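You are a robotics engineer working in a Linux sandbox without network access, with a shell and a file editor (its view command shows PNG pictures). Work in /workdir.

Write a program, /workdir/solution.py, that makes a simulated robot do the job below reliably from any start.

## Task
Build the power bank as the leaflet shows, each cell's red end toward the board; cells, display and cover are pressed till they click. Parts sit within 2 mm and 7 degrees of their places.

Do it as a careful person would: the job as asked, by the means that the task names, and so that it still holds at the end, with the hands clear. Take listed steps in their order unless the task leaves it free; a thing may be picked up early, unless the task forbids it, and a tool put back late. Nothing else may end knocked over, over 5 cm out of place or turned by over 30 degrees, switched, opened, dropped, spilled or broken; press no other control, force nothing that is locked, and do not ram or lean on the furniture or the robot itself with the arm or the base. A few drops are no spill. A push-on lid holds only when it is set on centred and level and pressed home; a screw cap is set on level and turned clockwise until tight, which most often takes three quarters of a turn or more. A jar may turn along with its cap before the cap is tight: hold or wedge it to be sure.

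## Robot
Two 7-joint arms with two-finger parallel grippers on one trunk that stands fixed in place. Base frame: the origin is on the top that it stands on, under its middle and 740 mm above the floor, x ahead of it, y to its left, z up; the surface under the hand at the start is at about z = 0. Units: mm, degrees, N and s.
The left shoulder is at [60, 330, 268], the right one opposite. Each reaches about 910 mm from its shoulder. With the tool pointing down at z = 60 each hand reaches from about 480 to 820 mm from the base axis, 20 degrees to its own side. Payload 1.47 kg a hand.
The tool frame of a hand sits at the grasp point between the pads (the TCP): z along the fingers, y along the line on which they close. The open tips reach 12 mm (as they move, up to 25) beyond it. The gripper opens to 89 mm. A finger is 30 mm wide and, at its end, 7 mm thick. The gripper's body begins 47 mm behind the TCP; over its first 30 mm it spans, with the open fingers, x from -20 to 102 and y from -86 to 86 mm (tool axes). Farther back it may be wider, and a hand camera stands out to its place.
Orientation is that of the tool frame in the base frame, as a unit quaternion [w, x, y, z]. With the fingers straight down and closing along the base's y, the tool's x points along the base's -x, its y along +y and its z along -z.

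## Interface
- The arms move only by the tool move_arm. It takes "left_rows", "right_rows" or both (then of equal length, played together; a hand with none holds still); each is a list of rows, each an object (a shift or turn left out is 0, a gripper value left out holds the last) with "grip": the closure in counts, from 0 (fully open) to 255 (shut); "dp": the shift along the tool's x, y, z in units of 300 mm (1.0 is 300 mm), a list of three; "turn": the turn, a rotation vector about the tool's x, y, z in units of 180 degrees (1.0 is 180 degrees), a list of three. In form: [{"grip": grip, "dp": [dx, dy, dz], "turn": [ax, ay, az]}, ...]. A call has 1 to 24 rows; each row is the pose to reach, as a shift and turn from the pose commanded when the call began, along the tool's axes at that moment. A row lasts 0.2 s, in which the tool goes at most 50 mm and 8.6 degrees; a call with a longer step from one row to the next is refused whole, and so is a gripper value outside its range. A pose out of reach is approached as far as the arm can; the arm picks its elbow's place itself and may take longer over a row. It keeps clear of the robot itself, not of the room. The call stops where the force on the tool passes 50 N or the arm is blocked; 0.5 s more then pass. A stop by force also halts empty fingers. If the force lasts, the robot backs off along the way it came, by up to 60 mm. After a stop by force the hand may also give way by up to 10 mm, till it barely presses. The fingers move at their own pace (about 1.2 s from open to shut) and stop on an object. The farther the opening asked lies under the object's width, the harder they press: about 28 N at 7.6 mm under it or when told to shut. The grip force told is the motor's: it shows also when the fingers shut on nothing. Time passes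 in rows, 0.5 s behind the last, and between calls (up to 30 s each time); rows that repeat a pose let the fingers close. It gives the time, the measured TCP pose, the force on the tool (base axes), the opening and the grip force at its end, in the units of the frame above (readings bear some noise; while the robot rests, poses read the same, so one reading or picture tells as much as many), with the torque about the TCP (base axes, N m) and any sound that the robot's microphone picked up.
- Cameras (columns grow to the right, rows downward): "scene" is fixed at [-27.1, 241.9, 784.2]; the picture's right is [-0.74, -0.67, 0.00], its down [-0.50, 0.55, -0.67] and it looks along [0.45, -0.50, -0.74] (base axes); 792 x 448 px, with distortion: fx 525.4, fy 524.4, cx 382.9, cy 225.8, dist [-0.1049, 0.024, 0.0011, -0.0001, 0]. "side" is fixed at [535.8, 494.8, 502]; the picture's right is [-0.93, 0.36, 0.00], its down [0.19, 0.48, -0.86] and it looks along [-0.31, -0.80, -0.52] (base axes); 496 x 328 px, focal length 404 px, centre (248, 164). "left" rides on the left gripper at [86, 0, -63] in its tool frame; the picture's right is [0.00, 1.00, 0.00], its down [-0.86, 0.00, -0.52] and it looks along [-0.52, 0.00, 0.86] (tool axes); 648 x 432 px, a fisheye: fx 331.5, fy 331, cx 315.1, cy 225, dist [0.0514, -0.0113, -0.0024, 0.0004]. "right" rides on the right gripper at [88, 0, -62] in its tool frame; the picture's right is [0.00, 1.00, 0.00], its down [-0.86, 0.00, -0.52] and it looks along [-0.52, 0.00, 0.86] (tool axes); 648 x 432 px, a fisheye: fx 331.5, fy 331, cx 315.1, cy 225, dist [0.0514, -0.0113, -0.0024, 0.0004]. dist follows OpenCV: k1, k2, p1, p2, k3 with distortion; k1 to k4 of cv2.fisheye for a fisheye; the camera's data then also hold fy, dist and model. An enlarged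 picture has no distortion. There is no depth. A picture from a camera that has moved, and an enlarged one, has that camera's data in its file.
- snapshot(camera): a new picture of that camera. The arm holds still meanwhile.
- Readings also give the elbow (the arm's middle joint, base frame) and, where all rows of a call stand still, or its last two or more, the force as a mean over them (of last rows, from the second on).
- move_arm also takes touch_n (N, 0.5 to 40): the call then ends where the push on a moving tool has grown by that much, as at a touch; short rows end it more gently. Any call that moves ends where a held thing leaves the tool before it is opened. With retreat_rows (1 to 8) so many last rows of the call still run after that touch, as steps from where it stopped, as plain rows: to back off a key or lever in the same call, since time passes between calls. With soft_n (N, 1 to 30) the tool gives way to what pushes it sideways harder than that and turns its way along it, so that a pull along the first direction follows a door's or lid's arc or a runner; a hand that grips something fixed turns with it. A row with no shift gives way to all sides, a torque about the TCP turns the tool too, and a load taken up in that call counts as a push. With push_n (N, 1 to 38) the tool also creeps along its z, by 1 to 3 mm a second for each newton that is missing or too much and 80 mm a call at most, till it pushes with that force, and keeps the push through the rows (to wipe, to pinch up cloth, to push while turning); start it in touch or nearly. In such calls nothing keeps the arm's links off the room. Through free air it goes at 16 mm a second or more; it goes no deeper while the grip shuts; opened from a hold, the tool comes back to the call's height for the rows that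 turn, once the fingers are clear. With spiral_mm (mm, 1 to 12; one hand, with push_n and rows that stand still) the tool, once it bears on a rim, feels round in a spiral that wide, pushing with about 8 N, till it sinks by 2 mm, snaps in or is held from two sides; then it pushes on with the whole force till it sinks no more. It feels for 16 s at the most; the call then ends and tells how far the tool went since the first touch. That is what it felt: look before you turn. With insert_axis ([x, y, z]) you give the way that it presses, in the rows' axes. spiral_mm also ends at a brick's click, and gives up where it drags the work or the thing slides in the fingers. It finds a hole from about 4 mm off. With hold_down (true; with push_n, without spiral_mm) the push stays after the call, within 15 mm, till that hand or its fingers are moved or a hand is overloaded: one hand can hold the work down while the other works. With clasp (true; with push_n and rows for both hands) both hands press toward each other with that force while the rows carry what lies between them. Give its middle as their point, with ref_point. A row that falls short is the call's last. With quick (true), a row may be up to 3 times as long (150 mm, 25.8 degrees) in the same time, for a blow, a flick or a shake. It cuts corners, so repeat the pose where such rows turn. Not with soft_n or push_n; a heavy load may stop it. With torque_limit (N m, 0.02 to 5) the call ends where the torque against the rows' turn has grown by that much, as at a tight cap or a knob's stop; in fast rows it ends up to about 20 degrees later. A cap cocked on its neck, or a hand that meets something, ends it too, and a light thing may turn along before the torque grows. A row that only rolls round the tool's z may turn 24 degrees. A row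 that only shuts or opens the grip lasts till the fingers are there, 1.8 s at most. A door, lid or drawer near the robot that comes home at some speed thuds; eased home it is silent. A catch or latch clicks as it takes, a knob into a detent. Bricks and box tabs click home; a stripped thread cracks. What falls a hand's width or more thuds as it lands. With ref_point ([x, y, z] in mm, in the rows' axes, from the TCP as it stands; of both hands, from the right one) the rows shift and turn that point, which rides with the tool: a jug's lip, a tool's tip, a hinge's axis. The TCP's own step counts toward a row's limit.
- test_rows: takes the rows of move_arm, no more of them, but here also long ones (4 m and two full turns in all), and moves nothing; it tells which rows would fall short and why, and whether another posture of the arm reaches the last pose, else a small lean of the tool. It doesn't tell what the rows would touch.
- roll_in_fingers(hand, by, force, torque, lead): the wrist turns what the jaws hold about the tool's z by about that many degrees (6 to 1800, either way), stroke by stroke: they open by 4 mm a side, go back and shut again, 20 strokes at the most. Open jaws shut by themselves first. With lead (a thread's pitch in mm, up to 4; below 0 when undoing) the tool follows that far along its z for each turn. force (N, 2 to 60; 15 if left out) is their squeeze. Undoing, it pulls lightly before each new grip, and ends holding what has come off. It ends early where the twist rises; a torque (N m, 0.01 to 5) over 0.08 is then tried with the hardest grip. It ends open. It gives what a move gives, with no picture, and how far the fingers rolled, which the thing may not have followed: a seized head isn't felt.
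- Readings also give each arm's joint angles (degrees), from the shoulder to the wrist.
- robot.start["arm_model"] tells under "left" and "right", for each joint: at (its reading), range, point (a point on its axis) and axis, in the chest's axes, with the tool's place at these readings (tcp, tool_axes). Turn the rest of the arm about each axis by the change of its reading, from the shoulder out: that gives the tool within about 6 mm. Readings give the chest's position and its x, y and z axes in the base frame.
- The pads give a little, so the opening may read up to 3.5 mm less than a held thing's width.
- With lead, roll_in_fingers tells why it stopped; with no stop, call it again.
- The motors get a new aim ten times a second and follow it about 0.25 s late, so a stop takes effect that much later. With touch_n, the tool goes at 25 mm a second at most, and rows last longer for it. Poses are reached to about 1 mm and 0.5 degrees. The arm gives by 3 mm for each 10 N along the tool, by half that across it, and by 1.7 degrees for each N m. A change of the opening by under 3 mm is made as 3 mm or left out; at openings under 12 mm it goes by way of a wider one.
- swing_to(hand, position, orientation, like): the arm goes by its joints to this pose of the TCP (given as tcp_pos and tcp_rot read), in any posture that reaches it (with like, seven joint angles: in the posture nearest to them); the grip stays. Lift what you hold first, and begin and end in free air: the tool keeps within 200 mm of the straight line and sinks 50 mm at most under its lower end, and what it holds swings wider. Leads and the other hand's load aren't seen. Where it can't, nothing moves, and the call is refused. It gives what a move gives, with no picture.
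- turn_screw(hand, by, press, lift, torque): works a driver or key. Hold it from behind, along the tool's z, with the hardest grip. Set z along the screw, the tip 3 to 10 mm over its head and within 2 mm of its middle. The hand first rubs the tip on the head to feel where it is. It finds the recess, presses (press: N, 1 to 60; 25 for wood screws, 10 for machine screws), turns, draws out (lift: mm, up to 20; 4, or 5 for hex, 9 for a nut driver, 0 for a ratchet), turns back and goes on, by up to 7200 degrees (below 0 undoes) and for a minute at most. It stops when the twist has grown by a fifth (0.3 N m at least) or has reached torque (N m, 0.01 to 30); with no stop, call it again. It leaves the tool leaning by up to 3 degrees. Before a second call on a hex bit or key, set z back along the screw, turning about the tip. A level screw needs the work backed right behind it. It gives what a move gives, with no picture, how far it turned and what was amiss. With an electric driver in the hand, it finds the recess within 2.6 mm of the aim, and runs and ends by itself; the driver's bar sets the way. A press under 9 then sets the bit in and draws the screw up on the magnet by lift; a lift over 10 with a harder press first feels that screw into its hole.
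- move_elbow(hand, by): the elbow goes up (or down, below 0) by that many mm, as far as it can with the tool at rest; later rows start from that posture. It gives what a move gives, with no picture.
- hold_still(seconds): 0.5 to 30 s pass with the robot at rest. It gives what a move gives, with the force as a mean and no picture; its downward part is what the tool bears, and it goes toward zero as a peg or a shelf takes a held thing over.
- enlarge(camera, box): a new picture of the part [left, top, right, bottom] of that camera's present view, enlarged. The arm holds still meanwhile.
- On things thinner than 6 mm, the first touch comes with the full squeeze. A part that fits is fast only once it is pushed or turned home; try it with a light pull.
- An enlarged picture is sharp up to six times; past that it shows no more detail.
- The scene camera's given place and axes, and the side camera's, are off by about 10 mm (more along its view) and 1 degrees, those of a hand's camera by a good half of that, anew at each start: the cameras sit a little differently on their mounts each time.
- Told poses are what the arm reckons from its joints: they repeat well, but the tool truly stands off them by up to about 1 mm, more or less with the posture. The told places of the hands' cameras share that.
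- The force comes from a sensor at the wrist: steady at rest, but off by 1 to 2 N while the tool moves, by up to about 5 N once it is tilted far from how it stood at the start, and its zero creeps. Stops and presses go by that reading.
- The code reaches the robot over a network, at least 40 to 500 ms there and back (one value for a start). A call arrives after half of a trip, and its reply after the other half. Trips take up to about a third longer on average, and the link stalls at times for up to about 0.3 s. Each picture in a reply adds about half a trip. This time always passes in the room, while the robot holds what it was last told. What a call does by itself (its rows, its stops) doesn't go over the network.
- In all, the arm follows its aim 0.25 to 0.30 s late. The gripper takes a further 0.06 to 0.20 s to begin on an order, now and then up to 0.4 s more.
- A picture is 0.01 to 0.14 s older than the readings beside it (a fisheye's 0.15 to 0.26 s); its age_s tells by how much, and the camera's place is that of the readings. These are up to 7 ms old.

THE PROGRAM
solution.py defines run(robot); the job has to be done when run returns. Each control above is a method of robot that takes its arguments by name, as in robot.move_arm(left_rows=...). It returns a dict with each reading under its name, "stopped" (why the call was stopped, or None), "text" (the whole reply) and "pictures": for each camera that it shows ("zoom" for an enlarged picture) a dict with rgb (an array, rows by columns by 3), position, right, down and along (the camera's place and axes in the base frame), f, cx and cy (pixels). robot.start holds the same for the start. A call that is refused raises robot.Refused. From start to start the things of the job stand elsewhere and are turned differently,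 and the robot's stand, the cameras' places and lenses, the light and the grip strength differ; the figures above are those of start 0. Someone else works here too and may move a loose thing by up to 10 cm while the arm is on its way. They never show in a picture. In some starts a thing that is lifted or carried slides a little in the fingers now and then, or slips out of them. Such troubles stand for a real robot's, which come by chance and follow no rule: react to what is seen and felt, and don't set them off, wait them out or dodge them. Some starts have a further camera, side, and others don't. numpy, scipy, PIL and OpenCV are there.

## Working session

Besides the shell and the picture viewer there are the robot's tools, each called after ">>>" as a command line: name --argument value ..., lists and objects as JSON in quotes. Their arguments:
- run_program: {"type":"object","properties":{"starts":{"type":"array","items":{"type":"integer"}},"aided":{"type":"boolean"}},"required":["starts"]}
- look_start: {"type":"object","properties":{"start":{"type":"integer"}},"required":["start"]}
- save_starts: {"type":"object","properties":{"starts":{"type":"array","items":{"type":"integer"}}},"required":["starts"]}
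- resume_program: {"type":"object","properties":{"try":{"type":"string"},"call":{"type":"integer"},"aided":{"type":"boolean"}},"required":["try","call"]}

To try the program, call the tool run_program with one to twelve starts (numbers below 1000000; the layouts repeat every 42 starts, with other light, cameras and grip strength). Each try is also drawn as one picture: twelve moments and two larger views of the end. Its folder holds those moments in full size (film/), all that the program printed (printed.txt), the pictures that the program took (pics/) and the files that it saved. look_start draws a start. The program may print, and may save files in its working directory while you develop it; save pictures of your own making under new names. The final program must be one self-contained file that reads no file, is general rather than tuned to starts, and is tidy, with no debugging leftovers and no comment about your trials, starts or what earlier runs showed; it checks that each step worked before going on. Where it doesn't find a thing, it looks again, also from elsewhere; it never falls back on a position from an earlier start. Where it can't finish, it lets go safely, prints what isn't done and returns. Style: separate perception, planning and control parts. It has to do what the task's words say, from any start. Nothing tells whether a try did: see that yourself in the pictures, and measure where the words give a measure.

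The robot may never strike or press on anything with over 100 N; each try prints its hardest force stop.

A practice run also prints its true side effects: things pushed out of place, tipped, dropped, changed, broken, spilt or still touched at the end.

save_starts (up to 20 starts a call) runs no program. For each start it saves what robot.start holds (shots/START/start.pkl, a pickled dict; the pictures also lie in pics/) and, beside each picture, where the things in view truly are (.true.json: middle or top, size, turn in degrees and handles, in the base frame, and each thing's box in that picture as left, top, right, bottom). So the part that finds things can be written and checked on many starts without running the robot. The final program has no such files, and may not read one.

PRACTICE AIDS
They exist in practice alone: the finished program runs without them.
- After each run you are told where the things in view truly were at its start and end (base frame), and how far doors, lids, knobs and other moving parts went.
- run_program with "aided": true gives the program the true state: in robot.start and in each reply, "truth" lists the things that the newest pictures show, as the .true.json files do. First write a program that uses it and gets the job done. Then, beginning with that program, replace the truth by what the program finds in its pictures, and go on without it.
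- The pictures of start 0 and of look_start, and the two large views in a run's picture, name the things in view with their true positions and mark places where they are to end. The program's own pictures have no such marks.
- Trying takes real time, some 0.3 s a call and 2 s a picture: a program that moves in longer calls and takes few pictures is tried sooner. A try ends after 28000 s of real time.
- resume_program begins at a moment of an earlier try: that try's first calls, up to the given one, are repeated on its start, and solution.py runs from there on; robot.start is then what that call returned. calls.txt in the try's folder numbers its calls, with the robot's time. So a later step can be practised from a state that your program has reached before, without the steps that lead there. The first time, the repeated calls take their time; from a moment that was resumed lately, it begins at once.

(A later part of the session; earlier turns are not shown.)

>>> run_program --starts '[29,25,0,6,9,16,17,44]'

```text
start 29: the program ran to its end; ended at 569 s after 331 calls; force stops 0; side effects: none; picture: runs/036_start29/film.png
truly, at the start (base frame, mm): power bank case middle [203.0, -129.0, 7.0], turned -45.0 degrees; charger board middle [302.0, 72.0, 14.0], turned -109.0 degrees; purple cell middle [458.0, -266.0, 9.0], turned 174.0 degrees; purple cell middle [260.0, -319.0, 9.0], turned -18.0 degrees; purple cell middle [346.0, -428.0, 9.0], turned -46.0 degrees; purple cell middle [541.0, -401.0, 9.0], turned -134.0 degrees; charge display middle [371.0, 48.0, 14.0], turned -109.0 degrees; power bank cover middle [454.0, -138.0, 10.0], turned -90.0 degrees; cell mat middle [399.0, -323.0, 4.0], turned -90.0 degrees; black work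 mat middle [404.0, -138.0, 2.0], turned -90.0 degrees; small parts mat middle [334.0, 61.0, 5.0], turned -109.0 degrees; power bank leaflet middle [641.0, -107.0, 133.0], turned -87.0 degrees; scrap tray middle [399.0, 213.0, 11.0], turned -90.0 degrees
truly, at the end (base frame, mm): power bank case middle [199.0, -130.0, 7.0], turned -48.0 degrees; charger board middle [151.0, -77.0, 11.0], turned -48.0 degrees; purple cell middle [193.0, -107.0, 11.0], turned -48.0 degrees; purple cell middle [177.0, -122.0, 11.0], turned -48.0 degrees; purple cell middle [225.0, -174.0, 11.0], turned -47.0 degrees; purple cell middle [241.0, -159.0, 11.0], turned -49.0 degrees; charge display middle [154.0, -80.0, 16.0], turned -48.0 degrees; power bank cover middle [199.0, -130.0, 17.0], turned -48.0 degrees; small parts mat middle [334.0, 61.0, 5.0], turned -109.0 degrees; black work mat middle [404.0, -138.0, 2.0], turned -90.0 degrees; power bank leaflet middle [641.0, -107.0, 133.0], turned -87.0 degrees; scrap tray middle [399.0, 213.0, 11.0], turned -90.0 degrees; cell mat middle [399.0, -323.0, 4.0], turned -90.0 degrees; phone cover middle [369.0, 398.0, 29.0], turned -90.0 degrees; blue battery middle [429.0, 590.0, 14.0], turned -90.0 degrees; green parts mat middle [389.0, 590.0, 5.0], turned -90.0 degrees
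board: the board lies askew
cell: the cell does not sit in the fingers as it should
cell: the cell does not sit in the fingers as it should
The power bank is built.
calls 331 pictures 87 cpu 48

start 25: the program ran to its end; ended at 403 s after 292 calls; force stops 0; side effects: none; picture: runs/036_start25/film.png
truly, at the start (base frame, mm): power bank case middle [277.0, -71.0, 9.0], turned 156.0 degrees; charger board middle [383.0, 77.0, 14.0], turned -82.0 degrees; purple cell middle [443.0, -436.0, 9.0], turned 15.0 degrees; purple cell middle [255.0, -421.0, 9.0], turned -107.0 degrees; purple cell middle [221.0, -184.0, 9.0], turned 74.0 degrees; purple cell middle [149.0, -179.0, 9.0], turned 93.0 degrees; charge display middle [457.0, 87.0, 14.0], turned -82.0 degrees; power bank cover middle [473.0, -112.0, 10.0], turned -73.0 degrees; cell mat middle [399.0, -323.0, 4.0], turned -90.0 degrees; power bank leaflet middle [643.0, -128.0, 133.0], turned -91.0 degrees; small parts mat middle [417.0, 81.0, 5.0], turned -82.0 degrees; black work mat middle [404.0, -138.0, 2.0], turned -90.0 degrees; scrap tray middle [399.0, 213.0, 11.0], turned -90.0 degrees; orange phone leaflet middle [633.0, 398.0, 133.0], turned -90.0 degrees
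truly, at the end (base frame, mm): power bank case middle [278.0, -69.0, 9.0], turned 155.0 degrees; charger board middle [343.0, -99.0, 14.0], turned 155.0 degrees; purple cell middle [228.0, -58.0, 12.0], turned 155.0 degrees; purple cell middle [237.0, -38.0, 12.0], turned 155.0 degrees; purple cell middle [301.0, -68.0, 14.0], turned 155.0 degrees; purple cell middle [292.0, -88.0, 13.0], turned 155.0 degrees; charge display middle [338.0, -97.0, 19.0], turned 155.0 degrees; power bank cover middle [277.0, -69.0, 19.0], turned 156.0 degrees; black work mat middle [404.0, -138.0, 2.0], turned -90.0 degrees; small parts mat middle [417.0, 81.0, 5.0], turned -82.0 degrees; power bank leaflet middle [643.0, -128.0, 133.0], turned -91.0 degrees; scrap tray middle [399.0, 213.0, 11.0], turned -90.0 degrees; cell mat middle [399.0, -323.0, 4.0], turned -90.0 degrees; phone cover middle [369.0, 398.0, 29.0], turned -90.0 degrees; blue battery middle [429.0, 590.0, 14.0], turned -90.0 degrees; green parts mat middle [389.0, 590.0, 5.0], turned -90.0 degrees
cell: the cell slipped out of the fingers
The power bank is built.
calls 292 pictures 79 cpu 32

start 0: the program ran to its end; ended at 473 s after 329 calls; force stops 0; side effects: none; picture: runs/036_start0/film.png
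truly, at the start (base frame, mm): power bank case middle [273.0, -187.0, 10.0], turned 33.0 degrees; charger board middle [332.0, 69.0, 14.0], turned -74.0 degrees; purple cell middle [475.0, -428.0, 9.0], turned -163.0 degrees; purple cell middle [198.0, -352.0, 9.0], turned 13.0 degrees; purple cell middle [362.0, -451.0, 9.0], turned -157.0 degrees; purple cell middle [506.0, -304.0, 9.0], turned -94.0 degrees; charge display middle [404.0, 89.0, 14.0], turned -74.0 degrees; power bank cover middle [407.0, -145.0, 10.0], turned -95.0 degrees; cell mat middle [399.0, -323.0, 4.0], turned -90.0 degrees; black work mat middle [358.0, -141.0, 2.0], turned -95.0 degrees; small parts mat middle [365.0, 78.0, 5.0], turned -74.0 degrees; power bank leaflet middle [631.0, -164.0, 133.0], turned -89.0 degrees; scrap tray middle [399.0, 213.0, 11.0], turned -90.0 degrees
truly, at the end (base frame, mm): power bank case middle [276.0, -185.0, 9.0], turned 33.0 degrees; charger board middle [217.0, -225.0, 14.0], turned 33.0 degrees; purple cell middle [324.0, -167.0, 14.0], turned 33.0 degrees; purple cell middle [265.0, -206.0, 14.0], turned 33.0 degrees; purple cell middle [312.0, -149.0, 14.0], turned 34.0 degrees; purple cell middle [252.0, -188.0, 14.0], turned 34.0 degrees; charge display middle [220.0, -222.0, 19.0], turned 37.0 degrees; power bank cover middle [276.0, -185.0, 20.0], turned 33.0 degrees; black work mat middle [358.0, -140.0, 2.0], turned -95.0 degrees; small parts mat middle [365.0, 78.0, 5.0], turned -75.0 degrees; power bank leaflet middle [631.0, -164.0, 133.0], turned -89.0 degrees; scrap tray middle [399.0, 213.0, 11.0], turned -90.0 degrees; cell mat middle [399.0, -323.0, 4.0], turned -90.0 degrees; phone cover middle [369.0, 398.0, 29.0], turned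 -90.0 degrees; blue battery middle [429.0, 590.0, 14.0], turned -90.0 degrees; green parts mat middle [389.0, 590.0, 5.0], turned -90.0 degrees
cell: the cell slipped out of the fingers
The power bank is built.
calls 329 pictures 81 cpu 42

start 6: the program ran to its end; ended at 627 s after 450 calls; force stops 0; side effects: none; picture: runs/036_start6/film.png
truly, at the start (base frame, mm): power bank case middle [268.0, -147.0, 8.0], turned 1.0 degrees; charger board middle [296.0, 87.0, 14.0], turned -98.0 degrees; purple cell middle [234.0, -251.0, 9.0], turned -149.0 degrees; purple cell middle [382.0, -443.0, 9.0], turned 32.0 degrees; purple cell middle [552.0, -369.0, 9.0], turned -24.0 degrees; purple cell middle [238.0, -54.0, 9.0], turned -177.0 degrees; charge display middle [369.0, 77.0, 14.0], turned -98.0 degrees; power bank cover middle [408.0, -132.0, 10.0], turned -81.0 degrees; power bank leaflet middle [631.0, -62.0, 133.0], turned -86.0 degrees; cell mat middle [399.0, -323.0, 4.0], turned -90.0 degrees; black work mat middle [413.0, -152.0, 2.0], turned -90.0 degrees; small parts mat middle [330.0, 82.0, 5.0], turned -98.0 degrees; scrap tray middle [399.0, 213.0, 11.0], turned -90.0 degrees; orange phone leaflet middle [633.0, 398.0, 133.0], turned -90.0 degrees
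truly, at the end (base frame, mm): power bank case middle [269.0, -146.0, 8.0], turned 1.0 degrees; charger board middle [198.0, -147.0, 11.0], turned 1.0 degrees; purple cell middle [248.0, -157.0, 12.0], turned 1.0 degrees; purple cell middle [319.0, -156.0, 14.0], turned 1.0 degrees; purple cell middle [319.0, -134.0, 14.0], turned 0.0 degrees; purple cell middle [248.0, -135.0, 12.0], turned 2.0 degrees; charge display middle [202.0, -147.0, 16.0], turned 0.0 degrees; power bank cover middle [269.0, -146.0, 19.0], turned 1.0 degrees; black work mat middle [414.0, -152.0, 2.0], turned -90.0 degrees; small parts mat middle [330.0, 82.0, 5.0], turned -98.0 degrees; power bank leaflet middle [631.0, -62.0, 133.0], turned -86.0 degrees; scrap tray middle [399.0, 213.0, 11.0], turned -90.0 degrees; cell mat middle [399.0, -323.0, 4.0], turned -90.0 degrees; phone cover middle [369.0, 398.0, 29.0], turned -90.0 degrees; blue battery middle [429.0, 590.0, 14.0], turned -90.0 degrees; green parts mat middle [389.0, 590.0, 5.0], turned -90.0 degrees
board: the views of the case disagree
board: the views of the case disagree
board: the views of the case disagree
board: the views of the case disagree
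cell: the robot refused a move: it found no way there; nothing moved
The power bank is built.
calls 450 pictures 107 cpu 54

start 9: the program ran to its end; ended at 203 s after 162 calls; force stops 0; side effects: none; picture: runs/036_start9/film.png
truly, at the start (base frame, mm): power bank case middle [262.0, -138.0, 10.0], turned -90.0 degrees; charger board middle [285.0, 35.0, 14.0], turned -84.0 degrees; purple cell middle [165.0, -72.0, 9.0], turned 159.0 degrees; purple cell middle [265.0, -421.0, 9.0], turned -166.0 degrees; purple cell middle [71.0, -202.0, 9.0], turned -46.0 degrees; purple cell middle [159.0, -157.0, 9.0], turned 130.0 degrees; charge display middle [359.0, 43.0, 14.0], turned -84.0 degrees; power bank cover middle [377.0, -137.0, 10.0], turned 104.0 degrees; power bank leaflet middle [542.0, -93.0, 133.0], turned -90.0 degrees; cell mat middle [299.0, -323.0, 4.0], turned -90.0 degrees; small parts mat middle [319.0, 39.0, 5.0], turned -84.0 degrees; black work mat middle [304.0, -138.0, 2.0], turned -90.0 degrees; scrap tray middle [299.0, 213.0, 11.0], turned -90.0 degrees
truly, at the end (base frame, mm): power bank case middle [262.0, -138.0, 10.0], turned -90.0 degrees; charger board middle [262.0, -67.0, 14.0], turned -90.0 degrees; purple cell middle [165.0, -72.0, 9.0], turned 159.0 degrees; purple cell middle [265.0, -421.0, 9.0], turned -166.0 degrees; purple cell middle [71.0, -202.0, 9.0], turned -46.0 degrees; purple cell middle [159.0, -157.0, 9.0], turned 130.0 degrees; charge display middle [333.0, -128.0, 7.0], turned -87.0 degrees; power bank cover middle [377.0, -137.0, 10.0], turned 104.0 degrees; small parts mat middle [319.0, 39.0, 5.0], turned -84.0 degrees; black work mat middle [304.0, -138.0, 2.0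], turned -90.0 degrees; power bank leaflet middle [542.0, -93.0, 133.0], turned -90.0 degrees; scrap tray middle [299.0, 213.0, 11.0], turned -90.0 degrees; cell mat middle [299.0, -323.0, 4.0], turned -90.0 degrees; orange phone leaflet middle [533.0, 398.0, 133.0], turned -90.0 degrees; phone cover middle [269.0, 398.0, 29.0], turned -90.0 degrees
display: the display slipped out of the fingers
display: a find does not bear a closer look
display: there is no way to turn the display over
display: there is no way to turn the display over
display: there is no way to turn the display over
display: there is no way to turn the display over
display: there is no way to turn the display over
Not built in: display, cell, cell, cell, cell, cover
calls 162 pictures 63 cpu 29

start 16: the program ran to its end; ended at 597 s after 355 calls; force stops 0; side effects: none; picture: runs/036_start16/film.png
truly, at the start (base frame, mm): power bank case middle [155.0, -72.0, 9.0], turned -15.0 degrees; charger board middle [263.0, 80.0, 14.0], turned -93.0 degrees; purple cell middle [116.0, -207.0, 9.0], turned 78.0 degrees; purple cell middle [264.0, -452.0, 9.0], turned 157.0 degrees; purple cell middle [249.0, -357.0, 12.0], turned -179.0 degrees; purple cell middle [278.0, -259.0, 12.0], turned 107.0 degrees; charge display middle [337.0, 76.0, 14.0], turned -93.0 degrees; power bank cover middle [346.0, -146.0, 10.0], turned 87.0 degrees; cell mat middle [259.0, -319.0, 4.0], turned -91.0 degrees; power bank leaflet middle [517.0, -179.0, 133.0], turned -96.0 degrees; black work mat middle [266.0, -134.0, 2.0], turned -91.0 degrees; small parts mat middle [297.0, 78.0, 5.0], turned -93.0 degrees; scrap tray middle [299.0, 213.0, 11.0], turned -90.0 degrees
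truly, at the end (base frame, mm): power bank case middle [180.0, 14.0, 8.0], turned -74.0 degrees; charger board middle [161.0, 83.0, 11.0], turned -74.0 degrees; purple cell middle [164.0, 31.0, 13.0], turned -74.0 degrees; purple cell middle [204.0, -31.0, 14.0], turned -74.0 degrees; purple cell middle [183.0, -37.0, 14.0], turned -74.0 degrees; purple cell middle [185.0, 37.0, 13.0], turned -75.0 degrees; charge display middle [162.0, 79.0, 16.0], turned -74.0 degrees; power bank cover middle [180.0, 14.0, 19.0], turned -75.0 degrees; black work mat middle [266.0, -133.0, 2.0], turned -91.0 degrees; small parts mat middle [297.0, 78.0, 5.0], turned -93.0 degrees; power bank leaflet middle [517.0, -179.0, 133.0], turned -96.0 degrees; scrap tray middle [299.0, 213.0, 11.0], turned -90.0 degrees; cell mat middle [259.0, -319.0, 4.0], turned -90.0 degrees; orange phone leaflet middle [533.0, 398.0, 133.0], turned -90.0 degrees; phone cover middle [269.0, 398.0, 29.0], turned -90.0 degrees; blue battery middle [329.0, 590.0, 14.0], turned -90.0 degrees
cover: the cover lies askew
The power bank is built.
calls 355 pictures 98 cpu 43

start 17: the program ran to its end; ended at 454 s after 317 calls; force stops 0; side effects: none; picture: runs/036_start17/film.png
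truly, at the start (base frame, mm): power bank case middle [325.0, -134.0, 10.0], turned 81.0 degrees; charger board middle [298.0, 36.0, 14.0], turned -70.0 degrees; purple cell middle [437.0, -56.0, 12.0], turned 22.0 degrees; purple cell middle [197.0, -276.0, 9.0], turned -168.0 degrees; purple cell middle [183.0, -200.0, 9.0], turned 104.0 degrees; purple cell middle [557.0, -402.0, 9.0], turned 80.0 degrees; charge display middle [368.0, 61.0, 14.0], turned -70.0 degrees; power bank cover middle [421.0, -252.0, 10.0], turned -76.0 degrees; power bank leaflet middle [601.0, -142.0, 133.0], turned -91.0 degrees; small parts mat middle [330.0, 48.0, 5.0], turned -70.0 degrees; cell mat middle [349.0, -323.0, 4.0], turned -90.0 degrees; black work mat middle [354.0, -138.0, 2.0], turned -90.0 degrees; scrap tray middle [349.0, 213.0, 11.0], turned -90.0 degrees; orange phone leaflet middle [583.0, 398.0, 133.0], turned -90.0 degrees
truly, at the end (base frame, mm): power bank case middle [327.0, -132.0, 9.0], turned 81.0 degrees; charger board middle [316.0, -202.0, 14.0], turned 81.0 degrees; purple cell middle [335.0, -155.0, 14.0], turned 81.0 degrees; purple cell middle [346.0, -85.0, 14.0], turned 81.0 degrees; purple cell middle [313.0, -151.0, 14.0], turned 80.0 degrees; purple cell middle [324.0, -81.0, 14.0], turned 80.0 degrees; charge display middle [316.0, -198.0, 19.0], turned 80.0 degrees; power bank cover middle [327.0, -132.0, 20.0], turned 81.0 degrees; black work mat middle [354.0, -137.0, 2.0], turned -90.0 degrees; small parts mat middle [330.0, 48.0, 5.0], turned -70.0 degrees; power bank leaflet middle [601.0, -142.0, 133.0], turned -91.0 degrees; scrap tray middle [349.0, 213.0, 11.0], turned -90.0 degrees; cell mat middle [349.0, -323.0, 4.0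], turned -90.0 degrees; phone cover middle [319.0, 398.0, 29.0], turned -90.0 degrees; orange phone leaflet middle [583.0, 398.0, 133.0], turned -90.0 degrees; green parts mat middle [339.0, 590.0, 5.0], turned -90.0 degrees
The power bank is built.
calls 317 pictures 82 cpu 35

start 44: the program ran to its end; ended at 395 s after 298 calls; force stops 0; side effects: none; picture: runs/036_start44/film.png
truly, at the start (base frame, mm): power bank case middle [321.0, -113.0, 9.0], turned 161.0 degrees; charger board middle [291.0, 56.0, 14.0], turned -107.0 degrees; purple cell middle [411.0, -276.0, 9.0], turned 163.0 degrees; purple cell middle [386.0, -414.0, 11.0], turned -98.0 degrees; purple cell middle [215.0, -235.0, 9.0], turned -117.0 degrees; purple cell middle [220.0, -339.0, 9.0], turned 163.0 degrees; charge display middle [361.0, 34.0, 14.0], turned -107.0 degrees; power bank cover middle [473.0, -152.0, 10.0], turned -88.0 degrees; power bank leaflet middle [653.0, -140.0, 133.0], turned -90.0 degrees; black work mat middle [423.0, -154.0, 2.0], turned -88.0 degrees; small parts mat middle [323.0, 46.0, 5.0], turned -107.0 degrees; cell mat middle [421.0, -345.0, 4.0], turned -87.0 degrees; scrap tray middle [399.0, 213.0, 11.0], turned -90.0 degrees
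truly, at the end (base frame, mm): power bank case middle [323.0, -112.0, 9.0], turned 160.0 degrees; charger board middle [391.0, -136.0, 15.0], turned 160.0 degrees; purple cell middle [347.0, -109.0, 15.0], turned 161.0 degrees; purple cell middle [272.0, -106.0, 12.0], turned 160.0 degrees; purple cell middle [339.0, -130.0, 14.0], turned 160.0 degrees; purple cell middle [280.0, -85.0, 12.0], turned 161.0 degrees; charge display middle [386.0, -135.0, 21.0], turned 160.0 degrees; power bank cover middle [323.0, -112.0, 19.0], turned 161.0 degrees; small parts mat middle [323.0, 46.0, 5.0], turned -107.0 degrees; black work mat middle [423.0, -154.0, 2.0], turned -88.0 degrees; scrap tray middle [399.0, 213.0, 11.0], turned -90.0 degrees; power bank leaflet middle [653.0, -140.0, 133.0], turned -90.0 degrees; cell mat middle [421.0, -345.0, 4.0], turned -87.0 degrees; phone cover middle [369.0, 398.0, 29.0], turned -90.0 degrees; blue battery middle [429.0, 590.0, 14.0], turned -90.0 degrees; green parts mat middle [389.0, 590.0, 5.0], turned -90.0 degrees
cell: the cell slipped out of the fingers
The power bank is built.
calls 298 pictures 79 cpu 30
```

```bash
cd /workdir && grep -n "!!" runs/036_start9/log.txt | head -20; cat src/j_task.py
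```

```text
188:!! display: the display slipped out of the fingers
380:!! display: a find does not bear a closer look
436:!! display: there is no way to turn the display over
445:!! display: there is no way to turn the display over
454:!! display: there is no way to turn the display over
463:!! display: there is no way to turn the display over
472:!! display: there is no way to turn the display over
474:!! Not built in: display, cell, cell, cell, cell, cover


# ======================================================================== task

class Scout:
    """Finds the things with the hand camera and keeps track of where they lie."""
    SHAPES = (CASE, COVER, CELL, BOARD, DISPLAY)
    SMALL = (BOARD, DISPLAY)
    VANTAGES = ((45, 340, 300, 0), (25, 340, 320, 45), (0, 340, 300, 0), (50, 380, 320, 35),
                (0, 340, 320, 40), (70, 330, 280, 0), (-15, 280, 280, 0))

    def __init__(self, pilot):
        self.pilot, self.hand, self.planner = pilot, pilot.hand, pilot.planner
        self.ground, self.leaflet_score = Ground(), 0.0
        self.loose = []      # the things on the bench, the case among them
        self.built = []      # the parts in the case: each shape with its place there
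        self.reviews = []    # the tool poses from which troubles were looked into
        self.handled = set()    # the shapes of things that were reached for, and so may have fallen over

    # ---- what is known

    def known(self, *shapes):
        return [thing for thing in self.loose if thing.shape in shapes]

    @property
    def case(self):
        if not self.known(CASE):
            raise Trouble('the case is out of sight')
        return self.known(CASE)[0]

    def things(self, without=None):
        """All that lies on the bench; without the case, also without what is in it."""
        loose = [thing for thing in self.loose if thing is not without]
        return (*loose, *(Thing(shape, case.pose @ place) for case in loose if case.shape is CASE
                          for shape, place in self.built))

    def lacking(self, shape):
        """How many things of a shape are still to be found."""
        needed = [CASE, *(part for part, _ in STEPS[len(self.built):])].count(shape)
        lies = (shape, *shape.fallen)
        return max(0, needed - len(self.known(*lies)) - (self.pilot.load.shape in lies))

    def doubles(self, shape, place, but=None):
        """Whether another thing of this shape is already known to lie there."""
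        return any(thing.shape is shape and distance(thing.pose, place) < 12 for thing in self.things(but))

    def looks(self, shape):
        """A shape as it looks by now."""
        return Case(self.built) if shape is CASE else shape

    # ---- looking from where the hand is

    def close_up(self, shape, place, margin, subject=None):
        """An enlarged picture of a thing that knows what else may hide it."""
        view = self.hand.zoom(apply(place, shape.outline()), margin)
        if view is not None:
            others = list(self.things(subject))
            if self.pilot.held not in (None, subject):
                others.append(self.pilot.carried)
            view.blockers += [(thing.pose, *box) for thing in others for box in thing.shape.solids()]
        return view

    def refit(self, thing):
        """Measure a thing anew. Gives None if too little of it is in view; forgets it if it is gone."""
        view, looks = self.close_up(thing.shape, thing.pose, 14, thing), self.looks(thing.shape)
        if view is None or len(visible_edges(view, looks, thing.pose)[0]) < 50:
            return None
        fit = fit_lying(view, looks, thing.pose, 3, 3)
        if not fit.good(looks.evidence) or self.doubles(thing.shape, fit.pose, thing):
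            self.loose.remove(thing)
            return False
        thing.pose = fit.pose
        if thing.shape is BOARD and any(lies_on(thing, case) for case in self.known(CASE)):
            thing.pose = shifted(fit.pose, Board.GLARE * unit(fit.pose[:3, 3] - view.pose[:3, 3]))
        return True

    def confirm(self, thing, unseen_too=False):
        """Measure a thing anew and make sure that it is still about where it was."""
        there = self.refit(thing)
        if not (unseen_too if there is None else there):
            raise Trouble(f'the {thing.shape.name} is not seen where it was', thing)

    def refit_held(self):
        """Measure how the held part sits in the fingers; tells whether that could be made out."""
        self.hand.settle()
        self.pilot.check_hold()
        held, guess = self.pilot.held, self.pilot.carried.pose
        fit = fit_held(self.close_up(held.shape, guess, 10, held), held.shape, guess, int(abs(held.place[1, 1]) > 0.7))
        if fit.good(0.5):
            held.place = inverse(self.hand.pose) @ fit.pose
        return fit.good(0.5)

    def vacant(self, points, shape, anywhere):
        """Which points may belong to a thing not yet found; 'anywhere' lets it lie on other things."""
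        room = self.planner.room
        things = [thing for thing in self.things() if thing.shape is shape or not anywhere]
        gaps = [thing.gap(np.c_[points[:, :2], np.full(len(points), thing.middle[2])]) for thing in things]
        if room.leaflet:
            gaps.append(room.leaflet.gap(points) + 8)
        bench = box_distance(points, np.eye(4), (*BENCH[0], -99), (*BENCH[1], 99))
        return np.min([10 - bench, room.base_gap(points) + 5, *gaps], axis=0) > 2

    def scan(self, tint_map, shapes, anywhere):
        """Seek the lacking things in a view by their colours, and look closely at each find."""
        for shape in shapes:
            def allowed(points):
                return self.vacant(points, shape, anywhere)

            for lies in (shape.fallen * (shape in self.handled), (shape,)):
                if lies and self.lacking(shape):
                    for guess, _ in tint_map.propose(lies[0], allowed, self.lacking(shape) + 2):
                        if self.lacking(shape) and allowed(guess[None, :3, 3])[0]:
                            self.examine(lies, guess)

    def examine(self, lies, guess):
        """Count a thing as found if a close-up bears out one of these shapes."""
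        view, turn = self.close_up(lies[0], guess, 18), 12 * 30 / max(30, lies[0].high[0])
        fitter = fit_lying if self.hand.camera.calibrated else fit_roughly
        fits = {shape: fitter(view, self.looks(shape), guess, 8, turn) for shape in lies}
        for shape, fit in sorted(fits.items(), key=lambda entry: -entry[1].quality):
            if fit.good(shape.evidence) and not self.doubles(shape, fit.pose) and colours_agree(view, shape, fit.pose):
                self.loose.append(Thing(shape, fit.pose))
                return

    def sweep(self, shapes, anywhere=False, spots=()):
        """Seek the lacking things from where the hand is; the small ones also round some spots and each other."""
        view = self.hand.snapshot()
        bench = bench_colour(view)
        tint_map = TintMap(view, bench)
        self.ground.add(tint_map)
        self.scan(tint_map, shapes, anywhere)
        if self.leaflet_score < 0.5:
            for place, score in tint_map.propose(LEAFLET, lambda points: points[:, 0] > 400, 1):
                if score > max(self.leaflet_score, 0.28):
                    self.planner.room.leaflet, self.leaflet_score = Thing(LEAFLET, place), score
        small = [shape for shape in shapes if shape in self.SMALL]
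        for spot in [*spots, *(thing.middle for thing in self.loose if thing.shape in self.SMALL)]:
            if any(map(self.lacking, small)) and view.inside(view.project(spot), 30):
                self.scan(TintMap(self.hand.zoom([spot], 105), bench), small, anywhere)

    # ---- looking from elsewhere

    def find(self, shapes, leaflet_score=0.0):
        """Go from vantage to vantage until all things of these shapes are found; gives the new finds."""
        before = list(self.loose)
        tiles = [(x, y, 5) for x in range(90, 600, 160) for y in range(-400, 180, 160)]
        for thorough, spot in itertools.product((False, True), self.VANTAGES):
            if not any(map(self.lacking, shapes)) and (thorough or self.leaflet_score >= leaflet_score):
                break
            if self.pilot.go_to_any([vantage(self.planner, *spot)], self.things()):
                self.sweep(shapes, thorough, tiles * thorough)
        missing = [shape.name for shape in shapes if self.lacking(shape)]
        if missing:
            raise Trouble('not found: ' + ', '.join(missing), weight=5)
        return [thing for thing in self.loose if thing not in before]

    def review(self, point):
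        """Look at what lies round a point, from a side not yet tried, and seek there what is lacking."""
        if not self.pilot.held:
            self.pilot.open_to(OPEN, self.things())
        point = np.r_[point[:2], 10]
        tools = [tool for tool in looks_at(self.planner, self.hand.mount, self.pilot.load, point, 190)
                 if not any(near(tool, old, 25) for old in self.reviews)]
        if self.pilot.go_to_any(sorted(tools[:9], key=lambda tool: angle_between(tool, self.hand.pose)),
                                self.things()):
            self.reviews.append(self.hand.pose)
            if any(map(self.lacking, self.SHAPES)):
                self.sweep(self.SHAPES, True, [point])
            if False in [self.refit(thing) for thing in list(self.loose) if thing.gap(point) < 50]:
                self.sweep(self.SHAPES, True, [point])

    def calibrate(self):
        """Learn how the camera sits on the hand, from views of the case from many sides."""
        case, sightings = self.case, []
        for tool in most_varied(looks_at(self.planner, self.hand.mount, self.pilot.load, case.middle, 195), 8):
            if self.pilot.go_to_any([tool], self.things()):
                view = self.close_up(CASE, case.pose, 20, case)
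                fit = fit_roughly(view, CASE, case.pose, 20, 4)
                if fit.good(0.8):
                    case.pose = fit.pose
                    sightings.append((view, fit.pose))
        if len(sightings) >= 5:
            case.pose, residual = calibrate(self.hand.camera, sightings)
            if residual < 2.5:
                self.hand.camera.calibrated = True
                self.ground, self.leaflet_score, self.loose = Ground(), 0.0, [case]
                return
        self.hand.camera.error[:] = 0
        self.loose.clear()
        raise Trouble('the views of the case disagree', weight=3)


class Builder:
    """Takes the leaflet's steps. Each pass does what the known state asks for, so troubles only cost a pass."""
    PLAIN_GRIP = 22.0    # a part that has no grip this plain is first laid somewhere else
    PATIENCE = 14        # troubles that one step may meet
    LEANS = (0, 10, 20, 30)

    def __init__(self, robot):
        self.hand, self.spare = Hand(robot, 'right'), Hand(robot, 'left')
        arm, self.spare_arm = Arm(robot.start, 'right'), Arm(robot.start, 'left')
        self.planner = Planner(arm, Room(arm.shoulder, self.spare_arm.shoulder))
        self.pilot = Pilot(self.hand, self.planner)
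        self.scout = Scout(self.pilot)
        self.checked_case, self.failed_grips = None, []
        self.clicks, self.silent_presses = 0, 0

    def build(self):
        """Tells whether all steps were done."""
        park(self.spare, self.spare_arm)
        scout, troubles, last = self.scout, 0, None
        while len(scout.built) < len(STEPS) and troubles <= self.PATIENCE:
            try:
                if last is not None:
                    self.recover(last)
                    last = None
                if self.advance(*self.step):
                    troubles, self.failed_grips, scout.reviews = 0, [], []
            except Trouble as trouble:
                troubles, last = troubles + trouble.weight, trouble
                print(f'{self.step[0].name}: {trouble}')
        return len(scout.built) == len(STEPS)

    @property
    def step(self):
        """The next part's shape and its seat in the case; the display's seat follows the board."""
        shape, seat = STEPS[len(self.scout.built)]
        if shape is DISPLAY:
            board = self.scout.built[0][1]
            seat = flat_pose(*board[:2, 3], Case.BOARD_SEAT[2, 3], yaw_of(board)) @ Board.DISPLAY_SEAT
        return shape, seat

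    def advance(self, shape, seat):
        """Do the next thing toward a step; tells whether the step is done."""
        scout = self.scout
        if not self.hand.camera.calibrated:
            scout.find([CASE])
            scout.calibrate()
            scout.find(scout.SHAPES, 0.45)
        wanted = [CASE] if self.pilot.held else scout.SHAPES
        for thing in scout.find(wanted):
            scout.review(thing.middle)
        if any(map(scout.lacking, wanted)):
            raise Trouble('a find does not bear a closer look')
        if self.pilot.held:
            if self.pilot.held.shape is shape:
                self.place(shape, seat)
            else:
                self.put_aside()
            return False
        for part in scout.known(shape):
            if self.rests_on(part, seat) and self.silent_presses < 3:
                self.press_home(part, seat)
                return True
        if shape is COVER and not scout.reviews:
            scout.review(scout.case.middle)
        fallen = scout.known(*shape.fallen)
        if fallen:
            self.tip_over(fallen[0])
        else:
            self.make_case_workable()
            self.fetch(shape, seat)
        return False

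    def recover(self, trouble):
        """Come clear of whatever the hand is near, and look into the trouble."""
        point = trouble.thing.middle if trouble.thing else self.hand.pose[:3, 3]
        low = self.hand.pose[2, 3] < 120
        if self.hand.pose[2, 3] < 65:
            self.pilot.back_off(CARRY if self.pilot.held else 35)
        if self.hand.camera.calibrated and (trouble.thing or low):
            self.scout.review(point)

    def finish(self):
        """Lay down what is still held and take the hand away."""
        try:
            if self.pilot.held:
                self.put_aside()
            self.pilot.go_to_any([raised(self.planner.hub, 100), self.planner.hub], self.scout.things())
        except Trouble as trouble:
            print(trouble)

    # ---- taking

    def plan(self, thing, releases, limit, hovering=False):
        tool = self.hand.pose
        grips = [grip for grip in all_grips(thing, tool, limit) if (not hovering or near(grip.hover, tool, 25))
                 and not any(near(grip.tool, failed, 5) for failed in self.failed_grips)]
        return plan_transfer(self.planner, self.pilot.here, thing, grips, self.scout.things(thing), releases, hovering)

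    @contextmanager
    def trying(self, grip):
        """A grip that meets trouble is not chosen again."""
        self.failed_grips.append(grip.tool)
        yield
        self.failed_grips.pop()

    def take(self, thing, releases, limit=np.inf):
        """Take a thing by a grip that suits one of releases(load); tells whether there was such a grip."""
        pilot, scout = self.pilot, self.scout
        for _ in range(3):
            plan = self.plan(thing, releases, limit)
            if plan is None:
                return False
            with self.trying(plan.grip):
                pilot.begin(plan.begin, scout.things())
                pilot.open_to(plan.grip.opening, scout.things())
                pilot.make(Move(plan.grip.hover, pilot.load, scout.things(), free=True))
            scout.confirm(thing)
            for other in list(scout.loose):
                if other is not thing and other.gap(apply(plan.grip.tool, (0, 0, 20))) < plan.grip.opening / 2 + 25:
                    scout.confirm(other, unseen_too=True)
            plan = self.plan(thing, releases, limit, hovering=True)
            if plan:
                break
        else:
            raise Trouble(f'no grip of the {thing.shape.name} bears a closer look', thing)
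        scout.handled.add(thing.shape)
        with self.trying(plan.grip):
            pilot.close_on(thing, plan.grip)
        scout.loose.remove(thing)
        pilot.back_off(CARRY)
        return True

    def fetch(self, shape, seat):
        """Take a part for its seat, first of all one that lies on the case; an awkward one is laid in the open."""
        case = self.scout.case
        parts = sorted(self.scout.known(shape), key=lambda part: distance(part.pose, case.pose @ seat))
        parts = [part for part in parts if lies_on(part, case)] or parts
        self.clicks, self.silent_presses = self.hand.clicks, 0
        for limit in (self.PLAIN_GRIP, np.inf):
            for part in parts:
                if self.take(part, lambda load: self.seat_releases(load, seat, part), limit):
                    return
            for part in parts:
                if self.shift(part, self.spare_places(part)):
                    return
        self.failed_grips.clear()
        raise Trouble(f'there is no way to take the {shape.name}', parts[0] if parts else None, 3)

    # ---- laying things elsewhere

    def spare_places(self, thing):
        return free_places(self.planner, thing, self.scout.things(thing), self.scout.ground)

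    def take_for(self, thing, places):
        return self.take(thing, lambda load: set_down_poses(load, places, 1.2))

    def shift(self, thing, places):
        """Lay a thing at one of the places; tells whether there was a way to take it."""
        if not self.take_for(thing, places):
            return False
        self.lay_down(places)
        return True

    def put_aside(self):
        self.lay_down(self.spare_places(self.pilot.carried))

    def lay_down(self, places):
        thing = self.set_down(places)
        self.scout.loose.append(thing)
        self.scout.confirm(thing)

    def set_down(self, places):
        """Lower the held thing at one of the places until it touches, and let go."""
        pilot, scout = self.pilot, self.scout
        scout.refit_held()
        stops = [raised(tool, 30) for tool in set_down_poses(pilot.held, places, -9)[:24]]
        if not pilot.go_to_any(stops, scout.things()):
            raise Trouble(f'there is no place for the {pilot.held.shape.name}')
        pilot.feel_to(raised(self.hand.pose, -35), 4.0)
        return pilot.let_go()

    def tip_over(self, part):
        """Turn a fallen part onto its next face. If the hand can't lean so far there, lay it across the arm first."""
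        places, name = self.spare_places(part), part.shape.name
        tipped = [place @ tip for place in places for tip in part.shape.tipped()]
        if self.take_for(part, tipped):
            raise Trouble(f'the {name} lay on a wrong face and was tipped over', self.set_down(tipped))
        outward = [place for place in places if abs(wrap(yaw_of(place) - self.planner.bearing(place[:3, 3]))) < 25]
        if not self.shift(part, outward):
            self.failed_grips.clear()
            raise Trouble(f'there is no way to turn the {name} over', part, 3)

    def make_case_workable(self):
        """Lay the case elsewhere if the hand has no room to work at it."""
        case = self.scout.case
        if self.checked_case is None or distance(self.checked_case, case.pose) > 10:
            if not any(workable(self.planner, case.pose, lean) for lean in (0, self.LEANS[-1])):
                places = (place for place in self.spare_places(case)[:60] if workable(self.planner, place, 0))
                self.shift(case, list(itertools.islice(places, 6)))
            self.checked_case = self.scout.case.pose

    # ---- building in

    def seat_releases(self, load, seat, part=None):
        return seat_releases(self.planner, load, self.scout.case.pose @ seat, self.scout.things(part))

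    def place(self, shape, seat):
        """Bring the held part over its seat, line it up by sight, lower it and let go."""
        pilot, scout = self.pilot, self.scout
        if not any(self.lower(shape, seat) for _ in range(3)):
            self.begin_anew(f'the {shape.name} does not go down into its seat')
        part = pilot.let_go()
        scout.loose.append(part)
        if shape is not COVER:
            scout.confirm(scout.case)
        part.pose = scout.case.pose @ raised(seat, shape.proud)
        scout.confirm(part)
        if not self.rests_on(part, seat):
            raise Trouble(f'the {shape.name} lies askew', part)

    def lower(self, shape, seat):
        """One attempt to lower the held part onto its seat; tells whether it got there."""
        pilot, scout = self.pilot, self.scout
        # The cover would hide the case, so it stops beside it for the look.
        asides = np.outer((72, -72) if shape is COVER else (0,), scout.case.pose[:3, 1])
        stops = [raised(shifted(tool, aside), CARRY) for tool in self.seat_releases(pilot.held, seat)
                 for aside in asides]
        if not pilot.go_to_any(stops, scout.things()):
            self.begin_anew(f'there is no way to the seat of the {shape.name}')
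        self.look_at_held()
        scout.confirm(scout.case)
        pilot.make(Move(raised(self.release(seat), 8), pilot.held, scout.things(), free=shape is COVER))
        self.look_at_held()
        if shape is not COVER:
            scout.confirm(scout.case)
        release = self.release(seat)
        pilot.slide(raised(release, 4), 3.0)
        return pilot.feel_to(raised(release, -0.3), 4.0, 1.5) < shape.play[2]

    def begin_anew(self, reason):
        """Lay the held part aside, so that it can be taken in a better way."""
        self.put_aside()
        raise Trouble(reason, self.scout.case)

    def look_at_held(self):
        if not self.scout.refit_held():
            self.begin_anew(f'the {self.pilot.held.shape.name} does not sit in the fingers as it should')

    def release(self, seat):
        releases = self.seat_releases(self.pilot.held, seat)
        if not releases:
            self.begin_anew('the fingers have no room at the seat')
        return min(releases, key=lambda tool: angle_between(tool, self.hand.pose))

    def rests_on(self, part, seat):
        off = difference(self.scout.case.pose @ seat, part.pose)
        off[2] -= np.clip(off[2], 0, part.shape.proud)
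        return np.all(np.abs(off) <= part.shape.play)

    def press_home(self, part, seat):
        """Press a resting part with the shut finger tips until it clicks, and count it as built in."""
        scout, shape = self.scout, part.shape
        found_home = self.silent_presses and difference(scout.case.pose @ seat, part.pose)[2] < shape.proud / 3
        if shape.presses and not found_home:
            self.press(Thing(shape, scout.case.pose @ raised(seat, shape.proud)))
            if self.hand.clicks == self.clicks:
                self.silent_presses += 1
                raise Trouble(f'the {shape.name} did not click', part)
        self.clicks, self.silent_presses = self.hand.clicks, 0
        scout.loose.remove(part)
        scout.built.append((shape, inverse(scout.case.pose) @ part.pose if shape is BOARD else seat))

    def press(self, part):
        """Press straight down on a part, harder each time, until there is a click."""
        pilot, hand, shape = self.pilot, self.hand, part.shape
        hand.set_width(0)
        if not any(pilot.go_to_any([raised(tool, 12) for tool in press_poses(part, hand.pose, lean)],
                                   self.scout.things()) for lean in self.LEANS):
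            raise Trouble(f'there is no way to press the {shape.name}', part, 3)
        touching = raised(hand.pose, -12)
        for force in shape.presses:
            pilot.slide(raised(touching, 3), 5.0)
            pilot.feel_to(raised(touching, -3 - shape.proud - 0.35 * force), force, 1.5)
            if hand.clicks > self.clicks:
                break
        pilot.slide(raised(touching, 12), 8.0)


def run(robot):
    builder = Builder(robot)
    try:
        done = builder.build()
    finally:
        builder.finish()
    left = [shape.name for shape, _ in STEPS[len(builder.scout.built):]]
    print('The power bank is built.' if done else 'Not built in: ' + ', '.join(left))
```

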